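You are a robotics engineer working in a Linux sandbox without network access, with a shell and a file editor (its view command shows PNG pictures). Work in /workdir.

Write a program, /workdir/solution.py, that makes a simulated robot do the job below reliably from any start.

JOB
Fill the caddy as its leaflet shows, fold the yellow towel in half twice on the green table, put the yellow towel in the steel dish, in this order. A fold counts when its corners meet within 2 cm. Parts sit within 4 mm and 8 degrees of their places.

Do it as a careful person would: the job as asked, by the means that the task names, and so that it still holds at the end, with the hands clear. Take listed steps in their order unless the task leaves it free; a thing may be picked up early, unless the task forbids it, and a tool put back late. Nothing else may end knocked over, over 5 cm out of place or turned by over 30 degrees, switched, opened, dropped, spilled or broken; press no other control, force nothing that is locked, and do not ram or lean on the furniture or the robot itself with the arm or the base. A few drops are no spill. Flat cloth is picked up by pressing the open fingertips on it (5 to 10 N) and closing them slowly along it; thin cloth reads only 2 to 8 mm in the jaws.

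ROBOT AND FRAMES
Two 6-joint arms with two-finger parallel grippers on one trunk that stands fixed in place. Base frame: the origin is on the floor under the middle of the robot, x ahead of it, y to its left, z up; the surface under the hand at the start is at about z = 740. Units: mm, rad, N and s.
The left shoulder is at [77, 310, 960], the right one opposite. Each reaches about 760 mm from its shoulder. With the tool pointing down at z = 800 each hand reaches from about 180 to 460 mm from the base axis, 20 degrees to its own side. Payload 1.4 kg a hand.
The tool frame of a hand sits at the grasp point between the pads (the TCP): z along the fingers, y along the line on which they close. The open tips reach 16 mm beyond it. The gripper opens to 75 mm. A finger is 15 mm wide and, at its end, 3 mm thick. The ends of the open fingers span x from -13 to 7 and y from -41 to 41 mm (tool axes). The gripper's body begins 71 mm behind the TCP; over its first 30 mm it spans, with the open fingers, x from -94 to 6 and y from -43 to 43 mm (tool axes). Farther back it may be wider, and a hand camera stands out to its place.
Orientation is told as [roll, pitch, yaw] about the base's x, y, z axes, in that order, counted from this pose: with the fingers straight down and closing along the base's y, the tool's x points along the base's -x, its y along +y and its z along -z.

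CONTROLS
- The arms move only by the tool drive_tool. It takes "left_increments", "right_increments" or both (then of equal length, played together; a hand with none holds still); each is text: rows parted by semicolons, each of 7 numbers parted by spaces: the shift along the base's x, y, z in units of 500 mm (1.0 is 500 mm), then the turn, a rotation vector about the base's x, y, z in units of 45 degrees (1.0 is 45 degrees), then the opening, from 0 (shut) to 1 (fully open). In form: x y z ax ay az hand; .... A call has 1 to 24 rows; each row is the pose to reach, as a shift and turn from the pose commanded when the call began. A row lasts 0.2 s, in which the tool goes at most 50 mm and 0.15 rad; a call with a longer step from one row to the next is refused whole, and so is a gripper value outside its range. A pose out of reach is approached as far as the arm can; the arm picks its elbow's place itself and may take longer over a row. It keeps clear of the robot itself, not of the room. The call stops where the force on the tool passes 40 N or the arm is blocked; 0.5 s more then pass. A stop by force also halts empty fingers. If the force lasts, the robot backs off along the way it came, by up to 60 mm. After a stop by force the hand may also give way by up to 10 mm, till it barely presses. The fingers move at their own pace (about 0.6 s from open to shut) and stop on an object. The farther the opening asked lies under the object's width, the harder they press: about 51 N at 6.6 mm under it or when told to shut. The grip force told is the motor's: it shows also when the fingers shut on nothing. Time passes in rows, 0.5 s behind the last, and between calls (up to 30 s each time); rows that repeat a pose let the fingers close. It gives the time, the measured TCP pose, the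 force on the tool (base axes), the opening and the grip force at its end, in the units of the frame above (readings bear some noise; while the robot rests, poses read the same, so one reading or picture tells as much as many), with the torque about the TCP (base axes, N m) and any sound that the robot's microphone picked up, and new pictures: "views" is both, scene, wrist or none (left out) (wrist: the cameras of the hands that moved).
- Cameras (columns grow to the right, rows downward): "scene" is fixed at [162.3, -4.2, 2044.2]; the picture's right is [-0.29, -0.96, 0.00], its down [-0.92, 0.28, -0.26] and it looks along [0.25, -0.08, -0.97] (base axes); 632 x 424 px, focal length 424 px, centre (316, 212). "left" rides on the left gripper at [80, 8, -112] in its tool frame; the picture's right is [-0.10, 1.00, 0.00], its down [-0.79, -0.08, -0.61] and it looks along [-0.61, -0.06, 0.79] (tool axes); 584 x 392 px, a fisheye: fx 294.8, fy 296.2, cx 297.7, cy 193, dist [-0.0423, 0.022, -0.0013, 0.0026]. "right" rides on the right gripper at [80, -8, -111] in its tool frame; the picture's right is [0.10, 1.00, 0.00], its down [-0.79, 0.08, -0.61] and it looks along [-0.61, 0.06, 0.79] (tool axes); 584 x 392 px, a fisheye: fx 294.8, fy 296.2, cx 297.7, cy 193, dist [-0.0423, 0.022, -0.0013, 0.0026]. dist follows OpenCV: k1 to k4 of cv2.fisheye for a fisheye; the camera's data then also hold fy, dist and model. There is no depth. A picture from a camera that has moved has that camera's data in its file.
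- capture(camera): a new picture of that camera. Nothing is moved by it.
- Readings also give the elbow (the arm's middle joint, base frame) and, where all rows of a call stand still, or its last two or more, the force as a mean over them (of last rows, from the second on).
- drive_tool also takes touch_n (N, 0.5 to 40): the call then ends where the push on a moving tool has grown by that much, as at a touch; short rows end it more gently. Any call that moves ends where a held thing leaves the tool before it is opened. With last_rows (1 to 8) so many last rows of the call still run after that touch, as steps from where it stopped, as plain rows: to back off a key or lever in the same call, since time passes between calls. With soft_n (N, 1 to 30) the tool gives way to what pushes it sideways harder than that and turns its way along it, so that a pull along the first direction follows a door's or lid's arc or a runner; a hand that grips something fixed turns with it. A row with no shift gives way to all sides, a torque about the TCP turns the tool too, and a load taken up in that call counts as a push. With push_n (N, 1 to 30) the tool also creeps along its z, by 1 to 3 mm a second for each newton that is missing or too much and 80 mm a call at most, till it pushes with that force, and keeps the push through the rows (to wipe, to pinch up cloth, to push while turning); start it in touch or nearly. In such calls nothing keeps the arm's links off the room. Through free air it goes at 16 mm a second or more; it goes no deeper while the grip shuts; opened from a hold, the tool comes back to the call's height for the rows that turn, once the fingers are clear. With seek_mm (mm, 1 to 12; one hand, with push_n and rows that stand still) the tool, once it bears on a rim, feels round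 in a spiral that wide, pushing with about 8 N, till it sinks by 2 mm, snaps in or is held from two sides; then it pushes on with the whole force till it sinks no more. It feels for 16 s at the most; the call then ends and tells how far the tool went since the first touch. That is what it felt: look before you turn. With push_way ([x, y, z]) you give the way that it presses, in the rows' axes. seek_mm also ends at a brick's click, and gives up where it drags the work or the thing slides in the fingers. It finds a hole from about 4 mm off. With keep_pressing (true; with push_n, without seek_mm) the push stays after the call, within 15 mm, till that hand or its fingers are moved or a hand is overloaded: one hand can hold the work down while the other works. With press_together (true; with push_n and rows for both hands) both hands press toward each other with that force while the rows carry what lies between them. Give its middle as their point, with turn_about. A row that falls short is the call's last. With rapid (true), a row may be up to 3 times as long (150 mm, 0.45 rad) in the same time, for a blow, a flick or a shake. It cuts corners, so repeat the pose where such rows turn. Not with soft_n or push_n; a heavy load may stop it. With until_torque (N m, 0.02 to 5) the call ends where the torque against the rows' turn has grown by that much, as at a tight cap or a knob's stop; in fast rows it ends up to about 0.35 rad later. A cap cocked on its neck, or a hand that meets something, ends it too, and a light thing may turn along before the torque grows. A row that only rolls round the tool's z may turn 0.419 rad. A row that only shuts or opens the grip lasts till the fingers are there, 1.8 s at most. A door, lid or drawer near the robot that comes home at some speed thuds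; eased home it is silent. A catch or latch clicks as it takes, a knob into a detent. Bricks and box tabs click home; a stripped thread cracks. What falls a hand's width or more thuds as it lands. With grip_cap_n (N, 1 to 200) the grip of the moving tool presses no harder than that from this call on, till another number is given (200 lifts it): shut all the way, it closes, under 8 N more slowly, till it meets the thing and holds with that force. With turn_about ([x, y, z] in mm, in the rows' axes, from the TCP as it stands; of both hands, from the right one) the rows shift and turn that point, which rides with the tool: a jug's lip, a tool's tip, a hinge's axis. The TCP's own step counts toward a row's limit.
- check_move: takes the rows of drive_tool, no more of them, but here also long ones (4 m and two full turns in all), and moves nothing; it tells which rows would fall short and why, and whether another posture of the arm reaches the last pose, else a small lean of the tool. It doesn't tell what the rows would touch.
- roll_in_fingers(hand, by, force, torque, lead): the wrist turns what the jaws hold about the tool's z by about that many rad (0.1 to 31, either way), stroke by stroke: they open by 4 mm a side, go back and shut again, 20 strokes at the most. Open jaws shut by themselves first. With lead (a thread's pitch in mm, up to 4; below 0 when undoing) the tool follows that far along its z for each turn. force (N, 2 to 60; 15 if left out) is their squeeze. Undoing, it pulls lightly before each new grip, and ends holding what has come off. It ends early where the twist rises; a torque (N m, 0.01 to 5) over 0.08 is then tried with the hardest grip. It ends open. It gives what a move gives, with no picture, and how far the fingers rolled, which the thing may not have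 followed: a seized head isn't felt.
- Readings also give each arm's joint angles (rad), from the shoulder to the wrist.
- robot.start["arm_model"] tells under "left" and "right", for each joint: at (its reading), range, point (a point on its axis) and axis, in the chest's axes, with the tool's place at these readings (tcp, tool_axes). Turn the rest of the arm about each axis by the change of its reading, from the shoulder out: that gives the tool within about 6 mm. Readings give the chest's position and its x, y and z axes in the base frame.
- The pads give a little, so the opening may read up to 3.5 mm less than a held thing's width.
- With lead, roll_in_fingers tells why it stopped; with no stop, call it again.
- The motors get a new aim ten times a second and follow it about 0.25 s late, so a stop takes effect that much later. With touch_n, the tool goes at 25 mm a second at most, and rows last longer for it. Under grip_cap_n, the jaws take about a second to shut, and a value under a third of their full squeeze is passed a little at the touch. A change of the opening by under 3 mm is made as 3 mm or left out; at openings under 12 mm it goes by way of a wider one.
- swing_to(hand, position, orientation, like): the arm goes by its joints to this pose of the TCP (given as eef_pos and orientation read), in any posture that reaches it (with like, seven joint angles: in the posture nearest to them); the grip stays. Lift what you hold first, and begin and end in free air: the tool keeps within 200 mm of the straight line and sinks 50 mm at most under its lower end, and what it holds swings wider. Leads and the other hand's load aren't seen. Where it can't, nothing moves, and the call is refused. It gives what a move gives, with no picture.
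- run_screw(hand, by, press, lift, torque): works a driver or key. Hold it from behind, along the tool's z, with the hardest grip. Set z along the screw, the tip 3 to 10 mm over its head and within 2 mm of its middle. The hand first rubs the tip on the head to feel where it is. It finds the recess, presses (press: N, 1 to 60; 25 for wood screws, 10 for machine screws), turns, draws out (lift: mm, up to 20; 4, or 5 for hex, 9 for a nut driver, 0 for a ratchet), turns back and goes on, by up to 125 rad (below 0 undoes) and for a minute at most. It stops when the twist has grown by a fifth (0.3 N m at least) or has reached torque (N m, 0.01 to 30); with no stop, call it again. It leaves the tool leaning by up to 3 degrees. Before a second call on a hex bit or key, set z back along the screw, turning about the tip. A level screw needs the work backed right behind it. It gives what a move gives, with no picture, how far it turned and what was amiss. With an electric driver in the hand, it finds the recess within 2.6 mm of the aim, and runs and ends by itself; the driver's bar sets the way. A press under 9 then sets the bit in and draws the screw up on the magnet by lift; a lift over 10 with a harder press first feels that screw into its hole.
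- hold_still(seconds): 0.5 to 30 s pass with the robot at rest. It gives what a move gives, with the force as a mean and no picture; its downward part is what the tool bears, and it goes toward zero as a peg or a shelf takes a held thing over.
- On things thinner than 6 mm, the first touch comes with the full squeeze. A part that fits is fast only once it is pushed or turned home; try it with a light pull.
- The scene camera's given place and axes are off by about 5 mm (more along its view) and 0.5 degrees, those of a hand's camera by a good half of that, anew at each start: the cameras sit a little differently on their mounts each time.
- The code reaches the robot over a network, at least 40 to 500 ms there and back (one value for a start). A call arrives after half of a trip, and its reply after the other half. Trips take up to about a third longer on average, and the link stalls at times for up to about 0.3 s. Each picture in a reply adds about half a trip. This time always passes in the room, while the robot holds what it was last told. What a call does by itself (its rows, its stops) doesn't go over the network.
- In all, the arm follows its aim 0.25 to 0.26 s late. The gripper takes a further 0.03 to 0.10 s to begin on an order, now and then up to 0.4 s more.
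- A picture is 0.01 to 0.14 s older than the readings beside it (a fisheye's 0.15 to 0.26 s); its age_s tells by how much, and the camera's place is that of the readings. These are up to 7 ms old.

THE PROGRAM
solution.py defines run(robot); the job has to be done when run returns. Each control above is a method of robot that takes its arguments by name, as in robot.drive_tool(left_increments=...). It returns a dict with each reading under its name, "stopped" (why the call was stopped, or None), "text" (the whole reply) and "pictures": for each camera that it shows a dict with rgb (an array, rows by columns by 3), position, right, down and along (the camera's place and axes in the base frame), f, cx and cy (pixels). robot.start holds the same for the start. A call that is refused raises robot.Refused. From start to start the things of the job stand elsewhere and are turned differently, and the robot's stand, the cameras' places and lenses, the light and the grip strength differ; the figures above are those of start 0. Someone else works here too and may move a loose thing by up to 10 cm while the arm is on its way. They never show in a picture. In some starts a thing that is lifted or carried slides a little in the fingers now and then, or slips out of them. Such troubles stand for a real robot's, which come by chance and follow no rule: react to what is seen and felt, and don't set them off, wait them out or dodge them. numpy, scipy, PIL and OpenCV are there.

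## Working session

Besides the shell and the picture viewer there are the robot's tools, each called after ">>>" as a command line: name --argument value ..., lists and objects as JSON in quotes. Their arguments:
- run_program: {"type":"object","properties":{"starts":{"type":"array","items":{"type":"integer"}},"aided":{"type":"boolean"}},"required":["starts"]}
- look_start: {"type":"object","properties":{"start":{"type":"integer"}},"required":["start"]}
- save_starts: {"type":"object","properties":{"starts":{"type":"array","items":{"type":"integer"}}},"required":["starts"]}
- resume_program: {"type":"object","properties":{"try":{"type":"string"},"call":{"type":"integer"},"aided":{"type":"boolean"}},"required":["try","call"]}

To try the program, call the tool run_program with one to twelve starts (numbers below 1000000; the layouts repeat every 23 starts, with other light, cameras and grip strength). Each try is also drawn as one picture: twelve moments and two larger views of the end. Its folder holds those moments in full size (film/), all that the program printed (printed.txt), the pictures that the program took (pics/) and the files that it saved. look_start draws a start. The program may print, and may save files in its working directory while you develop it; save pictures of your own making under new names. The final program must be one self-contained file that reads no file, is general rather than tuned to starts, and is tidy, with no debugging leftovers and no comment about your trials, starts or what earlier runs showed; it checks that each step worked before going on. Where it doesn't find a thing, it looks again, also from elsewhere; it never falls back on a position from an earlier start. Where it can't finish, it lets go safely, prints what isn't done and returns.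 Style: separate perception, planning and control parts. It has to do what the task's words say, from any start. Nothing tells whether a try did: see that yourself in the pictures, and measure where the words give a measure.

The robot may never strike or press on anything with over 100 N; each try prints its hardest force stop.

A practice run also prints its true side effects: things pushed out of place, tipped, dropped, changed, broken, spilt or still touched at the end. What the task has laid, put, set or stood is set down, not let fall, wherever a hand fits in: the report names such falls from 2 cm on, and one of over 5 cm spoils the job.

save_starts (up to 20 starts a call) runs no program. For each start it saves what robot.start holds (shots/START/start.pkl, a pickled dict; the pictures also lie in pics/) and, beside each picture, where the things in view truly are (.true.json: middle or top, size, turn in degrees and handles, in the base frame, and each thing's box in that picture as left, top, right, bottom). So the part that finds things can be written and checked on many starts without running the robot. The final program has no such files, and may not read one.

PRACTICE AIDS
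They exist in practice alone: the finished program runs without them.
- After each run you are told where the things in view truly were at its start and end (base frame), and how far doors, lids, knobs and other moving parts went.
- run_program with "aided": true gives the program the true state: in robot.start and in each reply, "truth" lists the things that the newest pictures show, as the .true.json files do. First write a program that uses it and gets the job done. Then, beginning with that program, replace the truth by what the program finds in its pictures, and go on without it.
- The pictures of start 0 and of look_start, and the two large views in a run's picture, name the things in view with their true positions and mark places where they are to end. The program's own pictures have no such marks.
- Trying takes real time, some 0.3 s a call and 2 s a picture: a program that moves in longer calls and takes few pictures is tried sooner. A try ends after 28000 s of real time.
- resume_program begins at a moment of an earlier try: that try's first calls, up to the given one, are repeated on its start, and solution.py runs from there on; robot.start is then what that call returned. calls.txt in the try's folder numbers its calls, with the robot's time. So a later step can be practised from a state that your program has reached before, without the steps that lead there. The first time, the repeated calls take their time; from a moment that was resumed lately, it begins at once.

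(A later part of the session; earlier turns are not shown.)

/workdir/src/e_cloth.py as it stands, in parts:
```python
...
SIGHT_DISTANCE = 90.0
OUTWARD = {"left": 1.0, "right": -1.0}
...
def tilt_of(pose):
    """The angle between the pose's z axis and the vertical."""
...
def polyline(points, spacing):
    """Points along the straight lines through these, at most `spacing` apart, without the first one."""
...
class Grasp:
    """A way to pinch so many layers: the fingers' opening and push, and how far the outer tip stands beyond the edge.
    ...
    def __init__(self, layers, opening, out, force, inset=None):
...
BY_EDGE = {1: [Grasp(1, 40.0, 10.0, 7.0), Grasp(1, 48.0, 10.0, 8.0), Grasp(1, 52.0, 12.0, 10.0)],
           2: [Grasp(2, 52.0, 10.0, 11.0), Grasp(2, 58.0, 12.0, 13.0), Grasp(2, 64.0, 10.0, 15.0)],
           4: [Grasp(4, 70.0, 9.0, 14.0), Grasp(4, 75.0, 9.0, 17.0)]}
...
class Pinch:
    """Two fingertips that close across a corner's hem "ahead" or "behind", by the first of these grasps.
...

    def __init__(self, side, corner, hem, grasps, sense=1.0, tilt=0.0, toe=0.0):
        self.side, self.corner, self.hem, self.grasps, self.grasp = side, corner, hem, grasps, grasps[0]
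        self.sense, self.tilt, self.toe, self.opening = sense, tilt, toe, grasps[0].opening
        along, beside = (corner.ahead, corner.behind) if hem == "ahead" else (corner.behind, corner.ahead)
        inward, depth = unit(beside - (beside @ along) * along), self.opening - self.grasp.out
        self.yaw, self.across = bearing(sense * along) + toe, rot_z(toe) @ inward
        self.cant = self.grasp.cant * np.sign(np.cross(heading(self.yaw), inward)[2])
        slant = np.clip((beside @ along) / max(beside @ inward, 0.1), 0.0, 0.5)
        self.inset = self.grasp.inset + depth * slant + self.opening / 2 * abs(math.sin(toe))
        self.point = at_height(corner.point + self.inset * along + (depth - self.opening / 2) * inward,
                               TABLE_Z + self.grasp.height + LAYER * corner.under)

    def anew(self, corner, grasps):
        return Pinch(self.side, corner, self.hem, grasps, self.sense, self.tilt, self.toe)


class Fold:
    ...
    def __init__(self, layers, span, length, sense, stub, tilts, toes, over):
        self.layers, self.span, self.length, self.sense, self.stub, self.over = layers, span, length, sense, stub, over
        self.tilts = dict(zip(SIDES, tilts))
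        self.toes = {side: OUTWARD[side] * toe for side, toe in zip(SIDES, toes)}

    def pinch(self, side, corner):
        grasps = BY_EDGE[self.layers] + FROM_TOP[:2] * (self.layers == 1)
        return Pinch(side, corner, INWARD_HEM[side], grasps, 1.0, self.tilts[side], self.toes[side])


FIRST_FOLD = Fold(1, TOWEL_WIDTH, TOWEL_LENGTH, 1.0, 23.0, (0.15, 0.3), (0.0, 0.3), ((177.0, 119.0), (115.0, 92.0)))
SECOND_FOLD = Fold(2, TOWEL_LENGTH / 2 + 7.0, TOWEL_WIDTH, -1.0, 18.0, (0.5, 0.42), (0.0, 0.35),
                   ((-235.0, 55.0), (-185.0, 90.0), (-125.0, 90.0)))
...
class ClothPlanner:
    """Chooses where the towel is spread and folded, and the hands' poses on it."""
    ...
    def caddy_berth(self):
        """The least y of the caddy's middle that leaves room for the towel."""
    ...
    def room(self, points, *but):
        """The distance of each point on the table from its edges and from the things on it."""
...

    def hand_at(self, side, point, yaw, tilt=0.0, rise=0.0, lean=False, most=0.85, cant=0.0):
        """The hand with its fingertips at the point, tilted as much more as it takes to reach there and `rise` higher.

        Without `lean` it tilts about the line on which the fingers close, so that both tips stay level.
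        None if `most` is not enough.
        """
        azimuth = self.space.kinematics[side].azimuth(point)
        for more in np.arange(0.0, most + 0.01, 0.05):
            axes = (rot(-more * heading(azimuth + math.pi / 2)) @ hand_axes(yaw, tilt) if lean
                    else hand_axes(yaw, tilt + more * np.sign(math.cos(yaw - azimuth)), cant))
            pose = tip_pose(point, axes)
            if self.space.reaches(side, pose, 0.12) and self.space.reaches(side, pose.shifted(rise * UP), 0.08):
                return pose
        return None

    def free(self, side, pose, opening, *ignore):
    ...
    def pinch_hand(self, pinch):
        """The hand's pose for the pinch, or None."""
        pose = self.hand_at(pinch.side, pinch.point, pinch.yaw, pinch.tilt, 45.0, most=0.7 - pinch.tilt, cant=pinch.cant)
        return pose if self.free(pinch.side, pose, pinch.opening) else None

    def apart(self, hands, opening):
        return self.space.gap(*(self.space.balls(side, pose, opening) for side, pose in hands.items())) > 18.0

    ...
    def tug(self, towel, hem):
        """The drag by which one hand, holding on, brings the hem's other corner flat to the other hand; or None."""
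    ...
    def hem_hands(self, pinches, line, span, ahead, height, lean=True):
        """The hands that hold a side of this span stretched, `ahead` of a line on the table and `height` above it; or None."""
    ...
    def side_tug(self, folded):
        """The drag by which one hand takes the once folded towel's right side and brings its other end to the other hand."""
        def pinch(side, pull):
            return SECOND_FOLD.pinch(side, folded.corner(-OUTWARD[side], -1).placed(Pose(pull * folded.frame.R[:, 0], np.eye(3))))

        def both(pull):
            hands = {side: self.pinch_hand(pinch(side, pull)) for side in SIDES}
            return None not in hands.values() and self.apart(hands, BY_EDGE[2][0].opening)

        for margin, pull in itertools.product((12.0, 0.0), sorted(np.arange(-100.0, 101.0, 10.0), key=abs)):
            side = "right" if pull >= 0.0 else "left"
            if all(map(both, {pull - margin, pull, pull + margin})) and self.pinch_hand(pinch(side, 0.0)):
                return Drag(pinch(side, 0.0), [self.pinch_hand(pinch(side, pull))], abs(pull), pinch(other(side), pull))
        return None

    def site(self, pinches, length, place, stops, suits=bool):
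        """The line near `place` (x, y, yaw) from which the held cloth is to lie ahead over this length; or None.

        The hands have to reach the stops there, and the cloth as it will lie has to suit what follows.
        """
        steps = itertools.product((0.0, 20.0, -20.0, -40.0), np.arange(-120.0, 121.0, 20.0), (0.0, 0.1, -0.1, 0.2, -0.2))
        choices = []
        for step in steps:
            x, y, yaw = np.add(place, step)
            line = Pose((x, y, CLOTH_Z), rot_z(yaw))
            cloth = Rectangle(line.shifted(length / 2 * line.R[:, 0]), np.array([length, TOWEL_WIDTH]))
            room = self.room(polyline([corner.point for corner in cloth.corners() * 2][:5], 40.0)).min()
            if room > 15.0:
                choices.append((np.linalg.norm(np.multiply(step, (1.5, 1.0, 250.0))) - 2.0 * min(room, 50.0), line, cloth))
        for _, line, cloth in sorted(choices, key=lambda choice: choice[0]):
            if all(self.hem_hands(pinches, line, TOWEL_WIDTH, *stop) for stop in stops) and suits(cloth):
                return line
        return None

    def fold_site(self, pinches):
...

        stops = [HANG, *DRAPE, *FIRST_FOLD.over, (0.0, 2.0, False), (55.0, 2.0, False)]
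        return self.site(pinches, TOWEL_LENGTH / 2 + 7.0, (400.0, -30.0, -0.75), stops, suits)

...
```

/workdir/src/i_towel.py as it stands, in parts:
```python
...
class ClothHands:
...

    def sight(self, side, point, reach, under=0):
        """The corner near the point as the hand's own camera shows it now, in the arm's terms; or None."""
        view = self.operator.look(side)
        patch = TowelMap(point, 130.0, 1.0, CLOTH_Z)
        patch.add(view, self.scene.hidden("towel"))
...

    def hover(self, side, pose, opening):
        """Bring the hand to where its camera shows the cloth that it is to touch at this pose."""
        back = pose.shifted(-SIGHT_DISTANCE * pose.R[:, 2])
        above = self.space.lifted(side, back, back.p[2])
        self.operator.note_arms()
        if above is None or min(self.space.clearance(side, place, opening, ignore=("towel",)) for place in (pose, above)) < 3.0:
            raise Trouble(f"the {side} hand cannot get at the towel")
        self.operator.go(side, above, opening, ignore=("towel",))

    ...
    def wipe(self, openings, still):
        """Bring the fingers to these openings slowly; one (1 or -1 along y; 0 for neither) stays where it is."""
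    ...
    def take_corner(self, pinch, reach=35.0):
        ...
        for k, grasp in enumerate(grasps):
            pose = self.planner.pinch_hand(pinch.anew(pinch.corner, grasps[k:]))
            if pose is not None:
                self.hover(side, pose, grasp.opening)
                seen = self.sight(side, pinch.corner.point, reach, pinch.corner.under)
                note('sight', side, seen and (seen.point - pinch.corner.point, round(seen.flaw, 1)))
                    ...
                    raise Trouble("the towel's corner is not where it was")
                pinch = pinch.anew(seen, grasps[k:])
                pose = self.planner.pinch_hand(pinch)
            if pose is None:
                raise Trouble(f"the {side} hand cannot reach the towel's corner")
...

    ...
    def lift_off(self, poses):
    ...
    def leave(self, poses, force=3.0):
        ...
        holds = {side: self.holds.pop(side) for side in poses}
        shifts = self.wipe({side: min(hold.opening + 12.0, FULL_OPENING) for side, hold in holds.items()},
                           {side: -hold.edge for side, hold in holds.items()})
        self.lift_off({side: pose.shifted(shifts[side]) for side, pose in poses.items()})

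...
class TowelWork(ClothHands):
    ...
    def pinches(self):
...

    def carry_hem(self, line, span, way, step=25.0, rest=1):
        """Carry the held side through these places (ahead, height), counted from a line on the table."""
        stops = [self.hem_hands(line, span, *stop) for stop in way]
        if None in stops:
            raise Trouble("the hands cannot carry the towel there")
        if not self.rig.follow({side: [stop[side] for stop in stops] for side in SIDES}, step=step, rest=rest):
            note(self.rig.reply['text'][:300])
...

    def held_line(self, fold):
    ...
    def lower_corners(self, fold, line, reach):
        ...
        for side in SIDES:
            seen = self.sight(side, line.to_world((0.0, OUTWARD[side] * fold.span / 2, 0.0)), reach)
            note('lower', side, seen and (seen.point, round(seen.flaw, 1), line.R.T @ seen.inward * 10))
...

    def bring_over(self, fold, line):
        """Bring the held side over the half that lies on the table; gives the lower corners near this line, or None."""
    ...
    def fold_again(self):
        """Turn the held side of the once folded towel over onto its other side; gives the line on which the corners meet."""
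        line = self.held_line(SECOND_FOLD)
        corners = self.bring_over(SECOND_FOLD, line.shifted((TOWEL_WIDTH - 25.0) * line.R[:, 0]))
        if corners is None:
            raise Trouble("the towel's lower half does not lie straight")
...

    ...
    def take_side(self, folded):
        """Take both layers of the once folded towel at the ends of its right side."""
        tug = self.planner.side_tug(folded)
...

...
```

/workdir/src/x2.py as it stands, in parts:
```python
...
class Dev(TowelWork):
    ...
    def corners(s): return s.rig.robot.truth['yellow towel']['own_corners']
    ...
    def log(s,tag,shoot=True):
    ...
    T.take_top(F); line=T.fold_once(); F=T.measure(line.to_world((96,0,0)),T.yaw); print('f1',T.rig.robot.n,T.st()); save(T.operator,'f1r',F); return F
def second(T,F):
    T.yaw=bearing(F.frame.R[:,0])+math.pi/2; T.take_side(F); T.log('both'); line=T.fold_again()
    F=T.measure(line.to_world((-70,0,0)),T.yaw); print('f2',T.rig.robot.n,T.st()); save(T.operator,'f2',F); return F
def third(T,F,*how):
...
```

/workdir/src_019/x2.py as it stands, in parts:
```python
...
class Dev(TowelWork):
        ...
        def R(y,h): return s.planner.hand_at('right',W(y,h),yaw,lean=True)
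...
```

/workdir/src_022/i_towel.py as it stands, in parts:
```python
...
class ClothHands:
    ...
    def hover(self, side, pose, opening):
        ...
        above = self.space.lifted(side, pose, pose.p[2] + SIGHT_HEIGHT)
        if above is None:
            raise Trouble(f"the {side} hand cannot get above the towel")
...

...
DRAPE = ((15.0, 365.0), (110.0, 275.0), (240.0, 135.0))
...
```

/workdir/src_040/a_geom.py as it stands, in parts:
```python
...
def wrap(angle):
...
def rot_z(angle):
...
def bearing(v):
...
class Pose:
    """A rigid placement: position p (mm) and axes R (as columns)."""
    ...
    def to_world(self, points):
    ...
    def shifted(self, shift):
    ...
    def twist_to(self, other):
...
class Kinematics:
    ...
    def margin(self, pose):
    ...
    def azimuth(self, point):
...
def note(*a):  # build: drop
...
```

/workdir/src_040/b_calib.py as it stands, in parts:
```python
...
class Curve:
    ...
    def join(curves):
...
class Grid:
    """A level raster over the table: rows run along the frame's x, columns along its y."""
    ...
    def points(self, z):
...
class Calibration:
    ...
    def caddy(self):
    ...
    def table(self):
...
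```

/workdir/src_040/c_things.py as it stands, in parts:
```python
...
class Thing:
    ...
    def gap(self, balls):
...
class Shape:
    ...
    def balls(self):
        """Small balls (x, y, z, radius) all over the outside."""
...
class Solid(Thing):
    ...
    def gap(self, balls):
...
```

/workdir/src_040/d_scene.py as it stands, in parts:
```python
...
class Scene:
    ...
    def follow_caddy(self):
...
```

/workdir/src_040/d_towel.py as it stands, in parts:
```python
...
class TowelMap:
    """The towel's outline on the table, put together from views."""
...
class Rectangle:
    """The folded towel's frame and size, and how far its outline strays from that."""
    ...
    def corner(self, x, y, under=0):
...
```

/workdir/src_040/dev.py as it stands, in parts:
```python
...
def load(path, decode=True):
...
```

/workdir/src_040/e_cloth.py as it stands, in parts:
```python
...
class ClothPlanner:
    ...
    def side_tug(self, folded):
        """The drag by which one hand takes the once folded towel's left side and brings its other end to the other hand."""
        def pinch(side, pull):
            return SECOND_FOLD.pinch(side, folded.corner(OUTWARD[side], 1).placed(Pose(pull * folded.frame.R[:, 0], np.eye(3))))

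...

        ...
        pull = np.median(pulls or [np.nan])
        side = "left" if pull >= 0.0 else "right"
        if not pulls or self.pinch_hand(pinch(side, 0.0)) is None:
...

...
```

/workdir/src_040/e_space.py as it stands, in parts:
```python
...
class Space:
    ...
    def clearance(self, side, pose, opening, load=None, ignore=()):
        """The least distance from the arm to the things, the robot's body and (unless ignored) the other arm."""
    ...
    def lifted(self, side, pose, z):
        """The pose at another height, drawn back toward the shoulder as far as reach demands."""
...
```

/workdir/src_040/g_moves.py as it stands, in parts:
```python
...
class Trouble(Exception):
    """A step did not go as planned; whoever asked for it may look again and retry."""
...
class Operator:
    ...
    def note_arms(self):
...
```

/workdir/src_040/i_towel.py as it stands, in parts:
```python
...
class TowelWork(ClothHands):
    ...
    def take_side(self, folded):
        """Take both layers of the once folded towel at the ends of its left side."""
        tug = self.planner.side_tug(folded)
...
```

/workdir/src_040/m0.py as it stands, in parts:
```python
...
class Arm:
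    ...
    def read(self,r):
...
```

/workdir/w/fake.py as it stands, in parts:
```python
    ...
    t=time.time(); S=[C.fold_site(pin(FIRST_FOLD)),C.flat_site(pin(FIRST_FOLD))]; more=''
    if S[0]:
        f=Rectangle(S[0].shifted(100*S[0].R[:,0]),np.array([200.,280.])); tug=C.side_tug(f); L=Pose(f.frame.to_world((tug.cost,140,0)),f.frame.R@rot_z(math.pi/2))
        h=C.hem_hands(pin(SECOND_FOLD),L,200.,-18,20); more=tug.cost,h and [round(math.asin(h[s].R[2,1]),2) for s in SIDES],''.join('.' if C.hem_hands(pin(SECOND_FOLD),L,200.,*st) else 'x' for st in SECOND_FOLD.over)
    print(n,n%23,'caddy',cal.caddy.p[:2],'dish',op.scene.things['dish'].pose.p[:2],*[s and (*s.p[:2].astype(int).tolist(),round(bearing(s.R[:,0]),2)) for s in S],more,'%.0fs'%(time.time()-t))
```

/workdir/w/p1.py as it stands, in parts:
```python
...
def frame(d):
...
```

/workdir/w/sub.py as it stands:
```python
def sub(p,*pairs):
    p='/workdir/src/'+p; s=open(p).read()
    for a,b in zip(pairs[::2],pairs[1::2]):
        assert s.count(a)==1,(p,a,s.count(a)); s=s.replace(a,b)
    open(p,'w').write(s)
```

```bash
cd /tmp/rp; cat > /workdir/w/q4.py <<'E'
import sys,glob; sys.path.insert(0,'/workdir/src')
from x2 import *
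np.set_printoptions(precision=0,suppress=True,linewidth=200)
def why(C,pins,line,span,ahead,height,lean=True):
    hands={}
    for side,pinch in pins.items():
        point=line.to_world((ahead,OUTWARD[side]*(span/2-pinch.inset-1.5),height)); yaw=bearing(-OUTWARD[side]*line.R[:,1])+pinch.toe
        h=hands[side]=C.hand_at(side,point,yaw,pinch.tilt,0. if lean else 45.,lean,1.1)
        if h is None: return side[0].upper()+'r'
        b=C.space.balls(side,h,0. if lean else pinch.opening)
        if not C.free(side,h,0. if lean else pinch.opening):
            g={k:t.gap(b) for k,t in C.scene.things.items() if k!='towel'}; k=min(g,key=g.get)
            return side[0].upper()+({'leaflet':'l','dish':'d'}.get(k,'c') if g[k]<6.5 else 'b')
    return '..' if C.apart(hands,10.) else 'ap'
R0=Rectangle(Pose((0,0,0),np.eye(3)),np.array([200.,278.])); pin=lambda f:{s:f.pinch(s,R0.corner(-1,OUTWARD[s])) for s in SIDES}
if __name__=='__main__':
 for n in (55,49,54,36):
  op=pickle.load(open(sorted(glob.glob(f'/workdir/runs/0[12][289]_start{n}/state_caddy.pkl'))[-1],'rb'))[0]; C=ClothPlanner(op.space); y=C.caddy_berth(); cal=op.calibration
  if y>cal.caddy.p[1]: cal.state[cal.CADDY][1]=y; op.scene.follow_caddy()
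  print(n,cal.caddy.p,{k:t.pose.p for k,t in op.scene.things.items() if k in('leaflet','dish') and hasattr(t,'pose')},cal.table.p)
  for yaw in (-.75,):
    for x in (360,380,400):
      for y in (-70,-30,10):
        line=Pose((x,y,CLOTH_Z),rot_z(yaw)); f=Rectangle(line.shifted(100*line.R[:,0]),np.array([200.,280.])); L=Pose(f.frame.to_world((0,140,0)),f.frame.R@rot_z(math.pi/2)); t=C.side_tug(f)
        print('  ',x,y,' '.join(why(C,pin(FIRST_FOLD),line,278.,*s) for s in [HANG,*DRAPE,*FIRST_FOLD.over,(0,2,False),(55,2,False)]),'|',t and t.cost,' '.join(why(C,pin(SECOND_FOLD),L,200.,*s) for s in [*SECOND_FOLD.over,(-18,20)]),round(C.room(polyline([c.point for c in f.corners()*2][:5],40.)).min()))
E
python /workdir/w/q4.py; grep -n "leaflet" /workdir/src/*.py | head -20
```

```text
55 [245. 270. 764.] {'dish': array([ 288., -541.,  755.]), 'leaflet': array([685., 156., 740.])} [ 455. -156.  740.]
   360 -70 .. .. .. .. .. .. Rb Lr | None Rr Rr .. .. 18
   360 -30 .. .. .. .. .. .. Rb .. | None .. .. .. .. -3
   360 10 .. .. .. Ll .. .. Rb .. | 20.0 .. .. .. Rl -24
   380 -70 .. .. .. Ll .. .. .. Lr | None Rr Rr .. .. 13
   380 -30 .. .. .. Ll .. .. Rb Lr | None .. .. .. Rl -6
   380 10 .. .. .. Ll .. .. Rb .. | 0.0 .. .. .. Rl -25
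   400 -70 .. .. .. Lr .. .. .. Lr | None Rr Rr .. .. 5
   400 -30 .. .. .. Ll Ll .. .. Lr | 30.0 Rr .. .. Rl -16
   400 10 .. .. .. Ll Ll .. .. .. | 0.0 .. .. .. Rl -38
49 [273. 209. 764.] {'dish': array([ 298., -639.,  755.]), 'leaflet': array([694.,  86., 740.])} [ 460. -251.  740.]
   360 -70 .. .. .. .. .. .. Rb Lr | None Rr .. .. .. -1
   360 -30 .. .. .. .. .. .. Rb .. | None .. .. .. .. -1
   360 10 .. .. .. .. .. .. Rb .. | 30.0 .. .. .. Rl -1
   380 -70 .. .. .. .. .. .. Rb Lr | None Rr .. .. .. -19
   380 -30 .. .. .. Ll .. .. Rb .. | 10.0 .. .. .. .. -19
   380 10 .. .. .. Ll .. .. Rb .. | 0.0 .. .. .. Rl -20
   400 -70 .. .. .. Ll .. .. .. Lr | None Rr .. .. Rl -20
   400 -30 .. .. .. Ll .. .. .. Lr | 10.0 .. .. .. Rl -38
   400 10 .. .. .. Ll .. .. .. .. | 0.0 .. .. .. Rl -38
54 [274. 270. 764.] {'dish': array([ 340., -492.,  755.]), 'leaflet': array([719., 222., 740.])} [ 504. -105.  740.]
   360 -70 .. .. .. .. .. .. Rb Lr | None Rr .. .. .. 73
   360 -30 .. .. .. .. .. .. Rb .. | None .. .. .. .. 51
   360 10 .. .. .. .. .. .. Rb .. | 30.0 .. .. .. .. 29
   380 -70 .. .. .. .. .. .. Rb Lr | None Rr .. .. .. 60
   380 -30 .. .. .. .. .. .. Rb .. | 0.0 .. .. .. .. 41
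   380 10 .. .. .. .. .. .. Rb .. | 0.0 .. .. .. .. 22
   400 -70 .. .. .. .. .. .. .. Lr | None Rr .. .. .. 58
   400 -30 .. .. .. .. .. .. .. Lr | 20.0 .. .. .. .. 38
   400 10 .. .. .. .. .. .. .. .. | 0.0 .. .. .. .. 16
36 [291. 270. 764.] {'dish': array([ 350., -531.,  755.]), 'leaflet': array([713., 196., 740.])} [ 508. -141.  740.]
   360 -70 .. .. .. .. .. .. Rb Lr | None Rr Rr .. .. 57
   360 -30 .. .. .. .. .. .. Rb .. | None Rr .. .. .. 36
   360 10 .. .. .. .. .. .. Rb .. | None .. .. .. .. 16
   380 -70 .. .. .. .. .. .. .. Lr | None Rr Rr .. .. 40
   380 -30 .. .. .. .. .. .. .. .. | None Rr .. .. .. 20
   380 10 .. .. .. .. .. .. .. .. | 0.0 .. .. .. .. 0
   400 -70 .. .. .. Ll .. .. .. Lr | None Rr Rr .. .. 38
   400 -30 .. .. .. .. .. .. .. Lr | None Rr .. .. .. 18
   400 10 .. .. .. .. .. .. .. .. | 0.0 .. .. .. .. -2
/workdir/src/c_things.py:348:def search_leaflet(views, calibration):
/workdir/src/c_things.py:349:    """The leaflet, which stands like a tent, as a block found by the foot of its front; or None."""
/workdir/src/d_scene.py:9:# Where each part belongs, in the leaflet's order: its hole, and its foot's height above that hole's floor.
/workdir/src/d_scene.py:75:        for name in {"caddy", "dish", "leaflet"} & set(self.things):
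/workdir/src/d_scene.py:109:        for name, search in (("dish", search_dish), ("leaflet", search_leaflet)):
/workdir/src/x0.py:36:        s.space.obstacles['leaflet']=Block.box(Pose(s.tab+[250,300,133],np.eye(3)),(110,260,133))
```

```bash
cd /workdir; python - <<'E'
import sys; sys.path.insert(0,'/workdir/w')
from sub import sub
sub('e_cloth.py',"18.0, (0.5, 0.42), (0.0, 0.35),","18.0, (0.45, 0.55), (0.35, 0.0),",
"takes the once folded towel's right side","takes the once folded towel's left side","folded.corner(-OUTWARD[side], -1)","folded.corner(OUTWARD[side], 1)",
'side = "right" if pull >= 0.0 else "left"','side = "left" if pull >= 0.0 else "right"',"(400.0, -30.0, -0.75)","(420.0, -150.0, 0.62)",
'''    def site(self, pinches''','''    def swing(self, pinches, line):
        """The lines along which the held side draws the towel to where it can be turned over onto its other side; or None."""
        fold, choices = SECOND_FOLD, []
        reach = fold.length - fold.stub
        for goal in Grid(line.p[:2] - (200.0, 160.0), line.p[:2] + (0.0, 80.0), 20.0).points(CLOTH_Z).reshape(-1, 3):
            tail, lines = line.to_world((reach, 0.0, 0.0)), []
            for point in np.linspace(line.p, goal, 5)[1:]:
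                lines.append(Pose(point, rot_z(bearing(tail - point))))
                tail = lines[-1].to_world((reach, 0.0, 0.0))
            turn, pull = abs(line.twist_to(lines[-1])[5]), np.linalg.norm(tail - line.to_world((reach, 0.0, 0.0)))
            cloth = Rectangle(lines[-1].shifted((reach - fold.length / 2) * lines[-1].R[:, 0]), np.array([fold.length, fold.span]))
            if np.linalg.norm(goal - line.to_world((reach, 0.0, 0.0))) >= reach - 1.0 and pull >= 0.45 * fold.span * turn:
                far = np.linalg.norm((cloth.corner(1, 1).point - self.space.kinematics["left"].base)[:2])
                choices.append((max(far, 560.0) + 40.0 * turn + 0.1 * pull + max(25.0 - self.room_for(cloth), 0.0) * 5.0, lines))
        for _, lines in sorted(choices, key=lambda choice: choice[0]):
            end = lines[-1].shifted(reach * lines[-1].R[:, 0])
            stops = [(end, *stop) for stop in (*fold.over, (-fold.stub, 20.0), (20.0, 20.0))] + [(step, 0.0, 22.0) for step in lines]
            if all(self.hem_hands(pinches, step, fold.span, *stop) for step, *stop in stops):
                return lines
        return None

    def site(self, pinches''',
'''            room = self.room(polyline([corner.point for corner in cloth.corners() * 2][:5], 40.0)).min()
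''','''            room = self.room_for(cloth)
''','''    def hand_at(self,''','''    def room_for(self, cloth):
        return self.room(polyline([corner.point for corner in cloth.corners() * 2][:5], 40.0)).min()

    def hand_at(self,''')
sub('i_towel.py',"ends of its right side","ends of its left side",'''        line = self.held_line(SECOND_FOLD)
        corners = self.bring_over(SECOND_FOLD, line.shifted((TOWEL_WIDTH - 25.0) * line.R[:, 0]))
''','''        lines = self.planner.swing(self.pinches(), self.held_line(SECOND_FOLD))
        if lines is None:
            raise Trouble("there is no room to fold the towel again")
        note('swing', self.held_line(SECOND_FOLD).p, lines[-1].p, bearing(lines[-1].R[:, 0]))
        self.carry([self.hem_hands(line, SECOND_FOLD.span, 0.0, 22.0) for line in lines], 12.0)
        self.yaw = bearing(lines[-1].R[:, 0]); self.log('swung')
        corners = self.bring_over(SECOND_FOLD, lines[-1].shifted((TOWEL_WIDTH - SECOND_FOLD.stub) * lines[-1].R[:, 0]))
''','''    def carry_hem(self, line, span, way, step=25.0, rest=1):
        """Carry the held side through these places (ahead, height), counted from a line on the table."""
        stops = [self.hem_hands(line, span, *stop) for stop in way]
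        if None''','''    def carry_hem(self, line, span, way, step=25.0, rest=1):
        """Carry the held side through these places (ahead, height), counted from a line on the table."""
        self.carry([self.hem_hands(line, span, *stop) for stop in way], step, rest)

    def carry(self, stops, step, rest=1):
        if None''')
sub('x2.py',"T.yaw=bearing(F.frame.R[:,0])+math.pi/2;","T.yaw=bearing(F.frame.R[:,0])-math.pi/2;")
E
python - <<'E'
s=open('/workdir/w/fake.py').read()
a=s.index('    if S[0]:'); b=s.index('    print(n,')
s=s[:a]+'''    if S[0]:
        f=Rectangle(S[0].shifted(100*S[0].R[:,0]),np.array([200.,280.])); tug=C.side_tug(f); L=Pose(f.frame.to_world((tug.cost,120,0)),f.frame.R@rot_z(-math.pi/2))
        sw=C.swing(pin(SECOND_FOLD),L); more=[int(tug.cost)]
        if sw: E=sw[-1]; h=C.hem_hands(pin(SECOND_FOLD),E,200.,242,20); more+=[L.p[:2],E.p[:2],round(bearing(E.R[:,0]),2),[round(math.asin(h[s].R[2,1]),2) for s in SIDES],round(C.room_for(Rectangle(E.shifted(121*E.R[:,0]),np.array([278,200.]))))]
'''+s[b:].replace('more,','*more,')
open('/workdir/w/fake.py','w').write(s)
E
cd /tmp/rp; timeout 500 python /workdir/w/fake.py | cut -c1-190
```

```text
57 11 caddy [330. 325.] dish [ 429. -437.] (420, -150, 0.62) (330, -90, -0.1) 0 [432.   6.] [372.  86.] -0.94 [0.5, 0.0] 42 0s
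56 10 caddy [287. 270.] dish [ 392. -486.] (420, -150, 0.62) (290, -110, -0.2) 0 [432.   6.] [ 252. -154.] -0.12 [0.08, 0.0] 26 1s
55 9 caddy [245. 270.] dish [ 288. -541.] (400, -170, 0.62) None 0 1s
54 8 caddy [274. 270.] dish [ 340. -492.] (420, -150, 0.62) None 0 [432.   6.] [ 252. -134.] -0.18 [0.09, 0.0] 73 3s
53 7 caddy [309. 258.] dish [ 386. -585.] (420, -150, 0.62) (290, -150, 0.1) 0 [432.   6.] [ 252. -154.] -0.12 [0.08, 0.0] 24 1s
52 6 caddy [276. 270.] dish [ 348. -490.] (420, -150, 0.62) (290, -150, 0.0) 0 [432.   6.] [ 252. -154.] -0.12 [0.08, 0.0] 70 2s
51 5 caddy [374. 257.] dish [ 381. -587.] (400, -150, 0.62) None 0 [412.   6.] [332. -14.] -0.68 [0.46, 0.0] 61 1s
50 4 caddy [277. 270.] dish [ 391. -529.] (420, -150, 0.62) None 0 [432.   6.] [ 252. -134.] -0.18 [0.09, 0.0] 26 1s
49 3 caddy [273. 209.] dish [ 298. -639.] (380, -210, 0.52) None 10 1s
48 2 caddy [289. 376.] dish [ 387. -394.] (420, -130, 0.72) (310, -70, -0.1) 0 [416.  26.] [256. -94.] -0.19 [0.07, 0.0] 25 0s
47 1 caddy [308. 257.] dish [ 382. -588.] (380, -170, 0.52) None 10 [416. -11.] [396.  29.] -1.06 [0.75, 0.0] 44 1s
46 0 caddy [340. 270.] dish [ 450. -531.] (420, -150, 0.62) (290, -70, 0.0) 0 [432.   6.] [372.  66.] -0.91 [0.5, 0.0] 29 0s
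45 22 caddy [292. 270.] dish [ 387. -536.] (420, -150, 0.62) (290, -90, 0.1) 0 [432.   6.] [ 252. -154.] -0.12 [0.08, 0.0] 29 0s
44 21 caddy [286. 270.] dish [ 385. -536.] (420, -150, 0.62) (290, -190, 0.0) 0 [432.   6.] [ 252. -134.] -0.18 [0.09, 0.0] 27 2s
43 20 caddy [273. 270.] dish [ 389. -528.] (420, -150, 0.62) None 0 [432.   6.] [ 252. -134.] -0.18 [0.09, 0.0] 26 0s
41 18 caddy [354. 282.] dish [ 401. -431.] (420, -150, 0.62) (290, -90, -0.1) 0 [432.   6.] [ 272. -114.] -0.26 [0.14, 0.0] 28 1s
40 17 caddy [379. 211.] dish [ 392. -638.] (400, -150, 0.62) None 0 [412.   6.] [352. -14.] -0.73 [0.52, 0.0] 29 0s
39 16 caddy [345. 297.] dish [ 432. -443.] (420, -150, 0.62) (310, -130, -0.1) 0 [432.   6.] [392.  86.] -0.99 [0.55, 0.0] 50 1s
36 13 caddy [291. 270.] dish [ 350. -531.] (420, -170, 0.62) None 0 [432. -14.] [ 252. -154.] -0.18 [0.12, 0.0] 67 2s
35 12 caddy [308. 223.] dish [ 418. -626.] (420, -150, 0.62) (290, -190, 0.2) 0 [432.   6.] [312. -34.] -0.54 [0.31, 0.0] 33 1s
```

```bash
cd /workdir; PYTHONPATH=w python - <<'E'
from sub import sub
sub('e_cloth.py',"2: [Grasp(2, 52.0, 10.0, 11.0), Grasp(2, 58.0, 12.0, 13.0), Grasp(2, 64.0, 10.0, 15.0)],","2: [Grasp(2, 38.0, 9.0, 10.0), Grasp(2, 44.0, 10.0, 11.0), Grasp(2, 52.0, 10.0, 12.0)],")
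E
```

```text
(no output)
```

>>> resume_program --try "022_start54" --call 333 --aided true

```text
start 54: the program ran to its end; ended at 654 s after 50 calls; force stops 0; side effects: none; picture: runs/041_start54/film.png
truly, at the start (base frame, mm): wooden caddy middle [250.0, 231.0, 752.0], turned -95.0 degrees; lather bowl middle [384.0, 204.0, 761.0], turned -94.0 degrees; lather brush middle [252.0, 383.0, 785.0], turned -72.0 degrees; wax stick middle [560.0, 437.0, 768.0], turned -12.0 degrees; aftershave flask middle [431.0, 91.0, 785.0], turned -108.0 degrees; talc shaker middle [447.0, 218.0, 777.0], turned -97.0 degrees; beard oil middle [537.0, 152.0, 772.0], turned -37.0 degrees; soap cake middle [513.0, 29.0, 753.0], turned 155.0 degrees; bowl lid middle [487.0, 307.0, 753.0], turned 87.0 degrees; yellow towel middle [402.0, -67.0, 758.0], its own corners [[403.0, 20.0, 743.0], [307.0, -121.0, 749.0], [417.0, -231.0, 743.0], [489.0, -41.0, 743.0]], 35% lying open; green table top [510.0, -100.0, 740.0], turned -90.0 degrees; steel dish top [345.0, -485.0, 744.0], turned -90.0 degrees; caddy leaflet middle [725.0, 228.0, 873.0], turned -95.0 degrees; steel dish middle [345.0, -485.0, 755.0], turned -90.0 degrees
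truly, at the end (base frame, mm): wooden caddy middle [280.0, 257.0, 752.0], turned -90.0 degrees; lather bowl middle [267.0, 324.0, 768.0], turned -72.0 degrees; lather brush middle [301.0, 261.0, 792.0], turned -166.0 degrees; wax stick middle [251.0, 262.0, 775.0], turned -70.0 degrees; aftershave flask middle [299.0, 214.0, 792.0], turned -115.0 degrees; talc shaker middle [265.0, 170.0, 784.0], turned -118.0 degrees; beard oil middle [247.0, 217.0, 779.0], turned -90.0 degrees; bowl lid middle [268.0, 323.0, 796.0], turned 91.0 degrees; yellow towel middle [474.0, -76.0, 746.0], its own corners [[323.0, -4.0, 743.0], [324.0, -10.0, 750.0], [462.0, -237.0, 752.0], [461.0, -246.0, 743.0]], 52% lying open; green table top [510.0, -100.0, 740.0], turned -90.0 degrees; steel dish top [345.0, -485.0, 744.0], turned -90.0 degrees; steel dish middle [345.0, -485.0, 755.0], turned -90.0 degrees
f1 382 pairs [323,-4,743][-3,-5,7] [461,-246,743][6,7,9]
TROUBLE the left hand cannot get at the towel 383 pairs [461,-246,743][-7,5,9] [323,-4,743][6,-2,7]
```

```bash
cd /tmp/rp; tail -4 /workdir/runs/041_start54/dbg.txt; cat > /workdir/w/q1.py <<'E'
import sys; sys.path.insert(0,'/workdir/src')
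from x2 import *
op,n,truth,F=pickle.load(open('/workdir/runs/041_start54/state_f1r.pkl','rb')); P=ClothPlanner(op.space)
t=P.side_tug(F); h=P.pinch_hand(t.pinch); print(t.pinch.side,t.cost,h.p,tilt_of(h)); S=op.space; S.arms={}
for d in (0,50,70,90):
    b=h.shifted(-d*h.R[:,2]); a=S.lifted('left',b,b.p[2]); print(d,b.p,a and a.p,S.kinematics['left'].margin(b),a and {k:round(x.gap(S.balls('left',a,38.))) for k,x in op.scene.things.items()})
E
python /workdir/w/q1.py; sed -n 340,362p /workdir/src/c_things.py
```

```text
382 rect pairs [323,-4,743][-3,-5,7] [461,-246,743][6,7,9] [469.4 -80.3 743. ] 0.53 [199.6 282.9] 3
382 saved f1r
382 side tug left [11.  12.7 19.7]
383 TROUBLE the left hand cannot get at the towel
left 10.0 [465.5  76.4 762.9] 0.48050509798173824
0 [465.5  76.4 762.9] [465.5  76.4 762.9] 0.18802268847726733 {'caddy': 71, 'dish': 402, 'leaflet': 79, 'towel': -12, 'bowl': 201, 'soap': 214, 'lid': 182, 'wax': 188, 'oil': 180, 'talc': 136, 'flask': 135, 'brush': 153}
50 [473.3  98.1 807.3] [473.3  98.1 807.3] 0.12909471795963579 {'caddy': 98, 'dish': 424, 'leaflet': 88, 'towel': 30, 'bowl': 213, 'soap': 223, 'lid': 206, 'wax': 201, 'oil': 174, 'talc': 132, 'flask': 126, 'brush': 159}
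70 [476.4 106.8 825. ] None 0.10545057664615198 None
90 [479.5 115.5 842.7] None 0.0818042347192347 None
    """The steel dish as a block, or None."""
    grid = table_grid(calibration, 4.0)
    points = grid.points(TABLE_Z + 2 * DISH_HALF[2])
    layer = top_view(views, points, "steel") - top_view(views, points, "table")
    score, pose = search_slab(layer, grid, np.radians(np.arange(-90.0, 90.0, 2.0)), DISH_HALF[:2], lambda local: True)
    return Block.box(pose.shifted(DISH_HALF[2] * UP), DISH_HALF) if score > 0.3 else None


def search_leaflet(views, calibration):
    """The leaflet, which stands like a tent, as a block found by the foot of its front; or None."""
    grid = table_grid(calibration, 3.0)
    points = grid.points(TABLE_Z)
    layer = top_view(views, points, "paper") - top_view(views, points, "table")
    score, foot = search_slab(layer, grid, np.radians(np.arange(-50.0, 50.1, 2.0)), (7.0, LEAFLET_HALF[1]),
                              lambda local: local[..., 0] < 7.0)
    pose = foot @ Pose((LEAFLET_HALF[0] - 12.0, 0.0, 0.0), np.eye(3))
    slope = unit((LEAFLET_HEIGHT, 0.0, LEAFLET_HALF[0]))
    faces = [slope, slope * (-1, 1, 1), (0, 1, 0), (0, -1, 0), UP]
    distances = [LEAFLET_HALF[0] * slope[0]] * 2 + [LEAFLET_HALF[1]] * 2 + [LEAFLET_HEIGHT]
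    return Block(pose, faces, distances) if score > 0.25 else None
```

```bash
cd /workdir; PYTHONPATH=w python - <<'E'
from sub import sub
sub('e_cloth.py',"(420.0, -150.0, 0.62)","(420.0, -150.0, 0.7)",'''    def apart(self''','''    def sighting(self, side, pose, opening):
        """A pose a little way back from this one, from which the hand's camera shows what the fingers will touch; or None."""
        sign = np.sign(wrap(self.space.kinematics[side].azimuth(pose.p) - bearing(-pose.R[:, 0])))
        for turn, far in itertools.product((0.0, 0.15, 0.3, -0.15), (SIGHT_DISTANCE, 0.75 * SIGHT_DISTANCE)):
            axes = rot_z(sign * turn) @ pose.R
            back = Pose(pose.p - far * axes[:, 2], axes)
            back = self.space.lifted(side, back, back.p[2])
            if back and np.linalg.norm(back.p - pose.p) < 1.3 * far and self.space.clearance(side, back, opening, ignore=("towel",)) > 3.0:
                return back
        return None

    def apart(self''')
sub('i_towel.py','''        back = pose.shifted(-SIGHT_DISTANCE * pose.R[:, 2])
        above = self.space.lifted(side, back, back.p[2])
        self.operator.note_arms()
        if above is None or min(self.space.clearance(side, place, opening, ignore=("towel",)) for place in (pose, above)) < 3.0:
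''','''        self.operator.note_arms()
        above = self.planner.sighting(side, pose, opening)
        if above is None or self.space.clearance(side, pose, opening, ignore=("towel",)) < 3.0:
''')
E
```

```text
(no output)
```

>>> resume_program --try "022_start54" --call 333 --aided true

```text
start 54: the program ran to its end; ended at 698 s after 74 calls; force stops 0; side effects: face towel is still touched; picture: runs/042_start54/film.png
truly, at the start (base frame, mm): wooden caddy middle [250.0, 231.0, 752.0], turned -95.0 degrees; lather bowl middle [384.0, 204.0, 761.0], turned -94.0 degrees; lather brush middle [252.0, 383.0, 785.0], turned -72.0 degrees; wax stick middle [560.0, 437.0, 768.0], turned -12.0 degrees; aftershave flask middle [431.0, 91.0, 785.0], turned -108.0 degrees; talc shaker middle [447.0, 218.0, 777.0], turned -97.0 degrees; beard oil middle [537.0, 152.0, 772.0], turned -37.0 degrees; soap cake middle [513.0, 29.0, 753.0], turned 155.0 degrees; bowl lid middle [487.0, 307.0, 753.0], turned 87.0 degrees; yellow towel middle [402.0, -67.0, 758.0], its own corners [[403.0, 20.0, 743.0], [307.0, -121.0, 749.0], [417.0, -231.0, 743.0], [489.0, -41.0, 743.0]], 35% lying open; green table top [510.0, -100.0, 740.0], turned -90.0 degrees; steel dish top [345.0, -485.0, 744.0], turned -90.0 degrees; caddy leaflet middle [725.0, 228.0, 873.0], turned -95.0 degrees; steel dish middle [345.0, -485.0, 755.0], turned -90.0 degrees
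truly, at the end (base frame, mm): wooden caddy middle [280.0, 257.0, 752.0], turned -90.0 degrees; lather bowl middle [267.0, 324.0, 768.0], turned -72.0 degrees; lather brush middle [301.0, 261.0, 792.0], turned -166.0 degrees; wax stick middle [251.0, 262.0, 775.0], turned -70.0 degrees; aftershave flask middle [299.0, 214.0, 792.0], turned -115.0 degrees; talc shaker middle [265.0, 170.0, 784.0], turned -118.0 degrees; beard oil middle [247.0, 217.0, 779.0], turned -90.0 degrees; bowl lid middle [268.0, 323.0, 796.0], turned 91.0 degrees; yellow towel middle [474.0, -45.0, 747.0], its own corners [[339.0, 33.0, 743.0], [339.0, 30.0, 749.0], [455.0, -204.0, 752.0], [451.0, -212.0, 743.0]], 49% lying open; green table top [510.0, -100.0, 740.0], turned -90.0 degrees; steel dish top [345.0, -485.0, 744.0], turned -90.0 degrees; caddy leaflet middle [725.0, 228.0, 873.0], turned -95.0 degrees
f1 382 pairs [314,-12,743][-5,-5,6] [469,-241,743][7,7,9]
TROUBLE the right hand cannot get at the towel 407 pairs [339,33,743][2,-2,6] [451,-212,743][-4,8,9]
```

```bash
cd /tmp/rp; tail -8 /workdir/runs/042_start54/dbg.txt; cd /workdir;  python w/pics.py 042_start54 383 442 4 0.75 lr
```

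```text
382 rect pairs [314,-12,743][-5,-5,6] [469,-241,743][7,7,9] [463.9 -75.3 743. ] 0.61 [199.3 282.9] 3
382 saved f1r
382 side tug left [18.7 19.9 19.6]
387 sight left (array([-13.6, -14.3,  -0. ]), 1.0)
392 pinch left 38.0 10.0 tilt 27.39 width 5.8
396 sight right (array([ 8.7, 34.5,  0.3]), 3.5)
401 pinch right 38.0 10.0 tilt 32.74 width 3.5
407 TROUBLE the right hand cannot get at the towel
2
```

View /workdir/w/a.png

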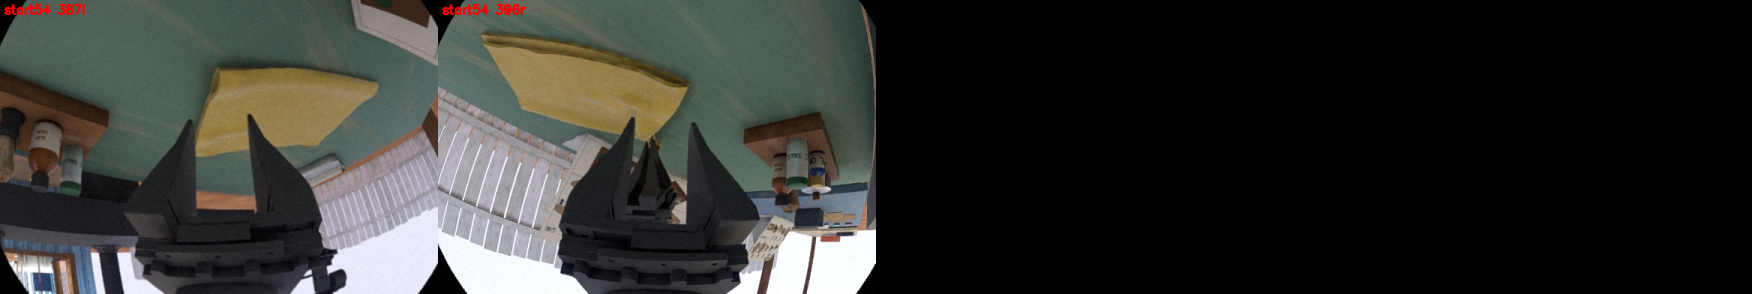

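```bash
cd /workdir; PYTHONPATH=w python - <<'E'
from sub import sub
sub('e_cloth.py',"2: [Grasp(2, 38.0, 9.0, 10.0), Grasp(2, 44.0, 10.0, 11.0), Grasp(2, 52.0, 10.0, 12.0)],","2: [Grasp(2, 48.0, 10.0, 11.0), Grasp(2, 52.0, 10.0, 12.0), Grasp(2, 58.0, 12.0, 13.0)],",
'''    def sighting(self''','''    def beside(self, pinch):
        """The pinch, tilted as much more as it takes to keep clear of the other hand, and the hand's pose for it."""
        for more in np.arange(0.0, 0.26, 0.05):
            tilted = pinch.anew(pinch.corner, pinch.grasps, more)
            pose = self.pinch_hand(tilted)
            if pose and self.space.clearance(pinch.side, pose, pinch.opening, ignore=("towel",)) > 5.0:
                return tilted, pose
        return pinch, None

    def sighting(self''','''    def anew(self, corner, grasps):
        return Pinch(self.side, corner, self.hem, grasps, self.sense, self.tilt, self.toe)''','''    def anew(self, corner, grasps, more_tilt=0.0):
        return Pinch(self.side, corner, self.hem, grasps, self.sense, self.tilt + more_tilt, self.toe)''',"most=0.7 - pinch.tilt,","most=max(0.7 - pinch.tilt, 0.0),")
sub('i_towel.py','''            pose = self.planner.pinch_hand(pinch.anew(pinch.corner, grasps[k:]))
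''','''            self.operator.note_arms()
            pose = self.planner.beside(pinch.anew(pinch.corner, grasps[k:]))[1]
''','''                pinch = pinch.anew(seen, grasps[k:])
                pose = self.planner.pinch_hand(pinch)
''','''                pinch, pose = self.planner.beside(pinch.anew(seen, grasps[k:]))
''',"if above is None or self.space.clearance(side, pose, opening, ignore=(\"towel\",)) < 3.0:","if above is None:",
"def sight(self, side, point, reach, under=0):","def sight(self, side, point, reach, under=0, z=CLOTH_Z):","TowelMap(point, 130.0, 1.0, CLOTH_Z)","TowelMap(point, 130.0, 1.0, z)",
"reach, pinch.corner.under)","reach, pinch.corner.under, pinch.corner.point[2])",
"seen = self.sight(side, line.to_world((0.0, OUTWARD[side] * fold.span / 2, 0.0)), reach)","seen = self.sight(side, line.to_world((0.0, OUTWARD[side] * fold.span / 2, 0.0)), reach, 0, fold.rims[side])",
"reach, pinch.corner.under, pinch.corner.point[2])","reach, pinch.corner.under, pinch.rim)",
"""        shifts = self.wipe({side: min(hold.opening""","""        self.log('pressed', self.film)
        shifts = self.wipe({side: min(hold.opening""","""        self.lift_off({side: pose.shifted(shifts[side])""","""        self.log('opened', self.film)
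        self.lift_off({side: pose.shifted(shifts[side])""")
sub('e_cloth.py',"def __init__(self, side, corner, hem, grasps, sense=1.0, tilt=0.0, toe=0.0):","def __init__(self, side, corner, hem, grasps, sense=1.0, tilt=0.0, toe=0.0, rim=CLOTH_Z):",
"self.sense, self.tilt, self.toe, self.opening = sense, tilt, toe, grasps[0].opening","self.sense, self.tilt, self.toe, self.rim, self.opening = sense, tilt, toe, rim, grasps[0].opening",
"self.tilt + more_tilt, self.toe)","self.tilt + more_tilt, self.toe, self.rim)","self.tilts[side], self.toes[side])","self.tilts[side], self.toes[side], self.rims[side])",
"        self.tilts = dict(zip(SIDES, tilts))\n","        self.tilts, self.rims = dict(zip(SIDES, tilts)), {\"left\": CLOTH_Z + LAYER * (layers - 1), \"right\": CLOTH_Z}\n")
sub('x2.py',"    yaw=0.\n","    yaw=0.; film=False\n","def second(T,F):\n","def second(T,F):\n    T.film=True\n")
E
```

```text
(no output)
```

>>> resume_program --try "022_start54" --call 333 --aided true

```text
start 54: the program ran to its end; ended at 844 s after 178 calls; force stops 0; side effects: none; picture: runs/043_start54/film.png
truly, at the start (base frame, mm): wooden caddy middle [250.0, 231.0, 752.0], turned -95.0 degrees; lather bowl middle [384.0, 204.0, 761.0], turned -94.0 degrees; lather brush middle [252.0, 383.0, 785.0], turned -72.0 degrees; wax stick middle [560.0, 437.0, 768.0], turned -12.0 degrees; aftershave flask middle [431.0, 91.0, 785.0], turned -108.0 degrees; talc shaker middle [447.0, 218.0, 777.0], turned -97.0 degrees; beard oil middle [537.0, 152.0, 772.0], turned -37.0 degrees; soap cake middle [513.0, 29.0, 753.0], turned 155.0 degrees; bowl lid middle [487.0, 307.0, 753.0], turned 87.0 degrees; yellow towel middle [402.0, -67.0, 758.0], its own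 corners [[403.0, 20.0, 743.0], [307.0, -121.0, 749.0], [417.0, -231.0, 743.0], [489.0, -41.0, 743.0]], 35% lying open; green table top [510.0, -100.0, 740.0], turned -90.0 degrees; steel dish top [345.0, -485.0, 744.0], turned -90.0 degrees; caddy leaflet middle [725.0, 228.0, 873.0], turned -95.0 degrees; steel dish middle [345.0, -485.0, 755.0], turned -90.0 degrees
truly, at the end (base frame, mm): wooden caddy middle [280.0, 257.0, 752.0], turned -90.0 degrees; lather bowl middle [267.0, 324.0, 768.0], turned -72.0 degrees; lather brush middle [301.0, 261.0, 792.0], turned -166.0 degrees; wax stick middle [251.0, 262.0, 775.0], turned -70.0 degrees; aftershave flask middle [299.0, 214.0, 792.0], turned -115.0 degrees; talc shaker middle [265.0, 170.0, 784.0], turned -118.0 degrees; beard oil middle [247.0, 217.0, 779.0], turned -90.0 degrees; bowl lid middle [268.0, 323.0, 796.0], turned 91.0 degrees; yellow towel middle [330.0, -472.0, 755.0], its own corners [[220.0, -516.0, 750.0], [227.0, -563.0, 747.0], [249.0, -507.0, 752.0], [244.0, -511.0, 747.0]], 32% lying open; green table top [510.0, -100.0, 740.0], turned -90.0 degrees; steel dish top [345.0, -485.0, 744.0], turned -90.0 degrees; steel dish middle [345.0, -485.0, 755.0], turned -90.0 degrees; label feeder middle [391.0, 880.0, 777.0], turned -90.0 degrees
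f1 385 pairs [314,-32,743][7,-2,14] [479,-253,743][6,5,9]
f2 463 four 1320[540,-249,743] [-50,14,0] [-56,18,5] [-43,-11,14] max 59
dish () four 1302[227,-563,747] [-52,17,0] [-47,-7,3] [-56,22,5] max 60
```

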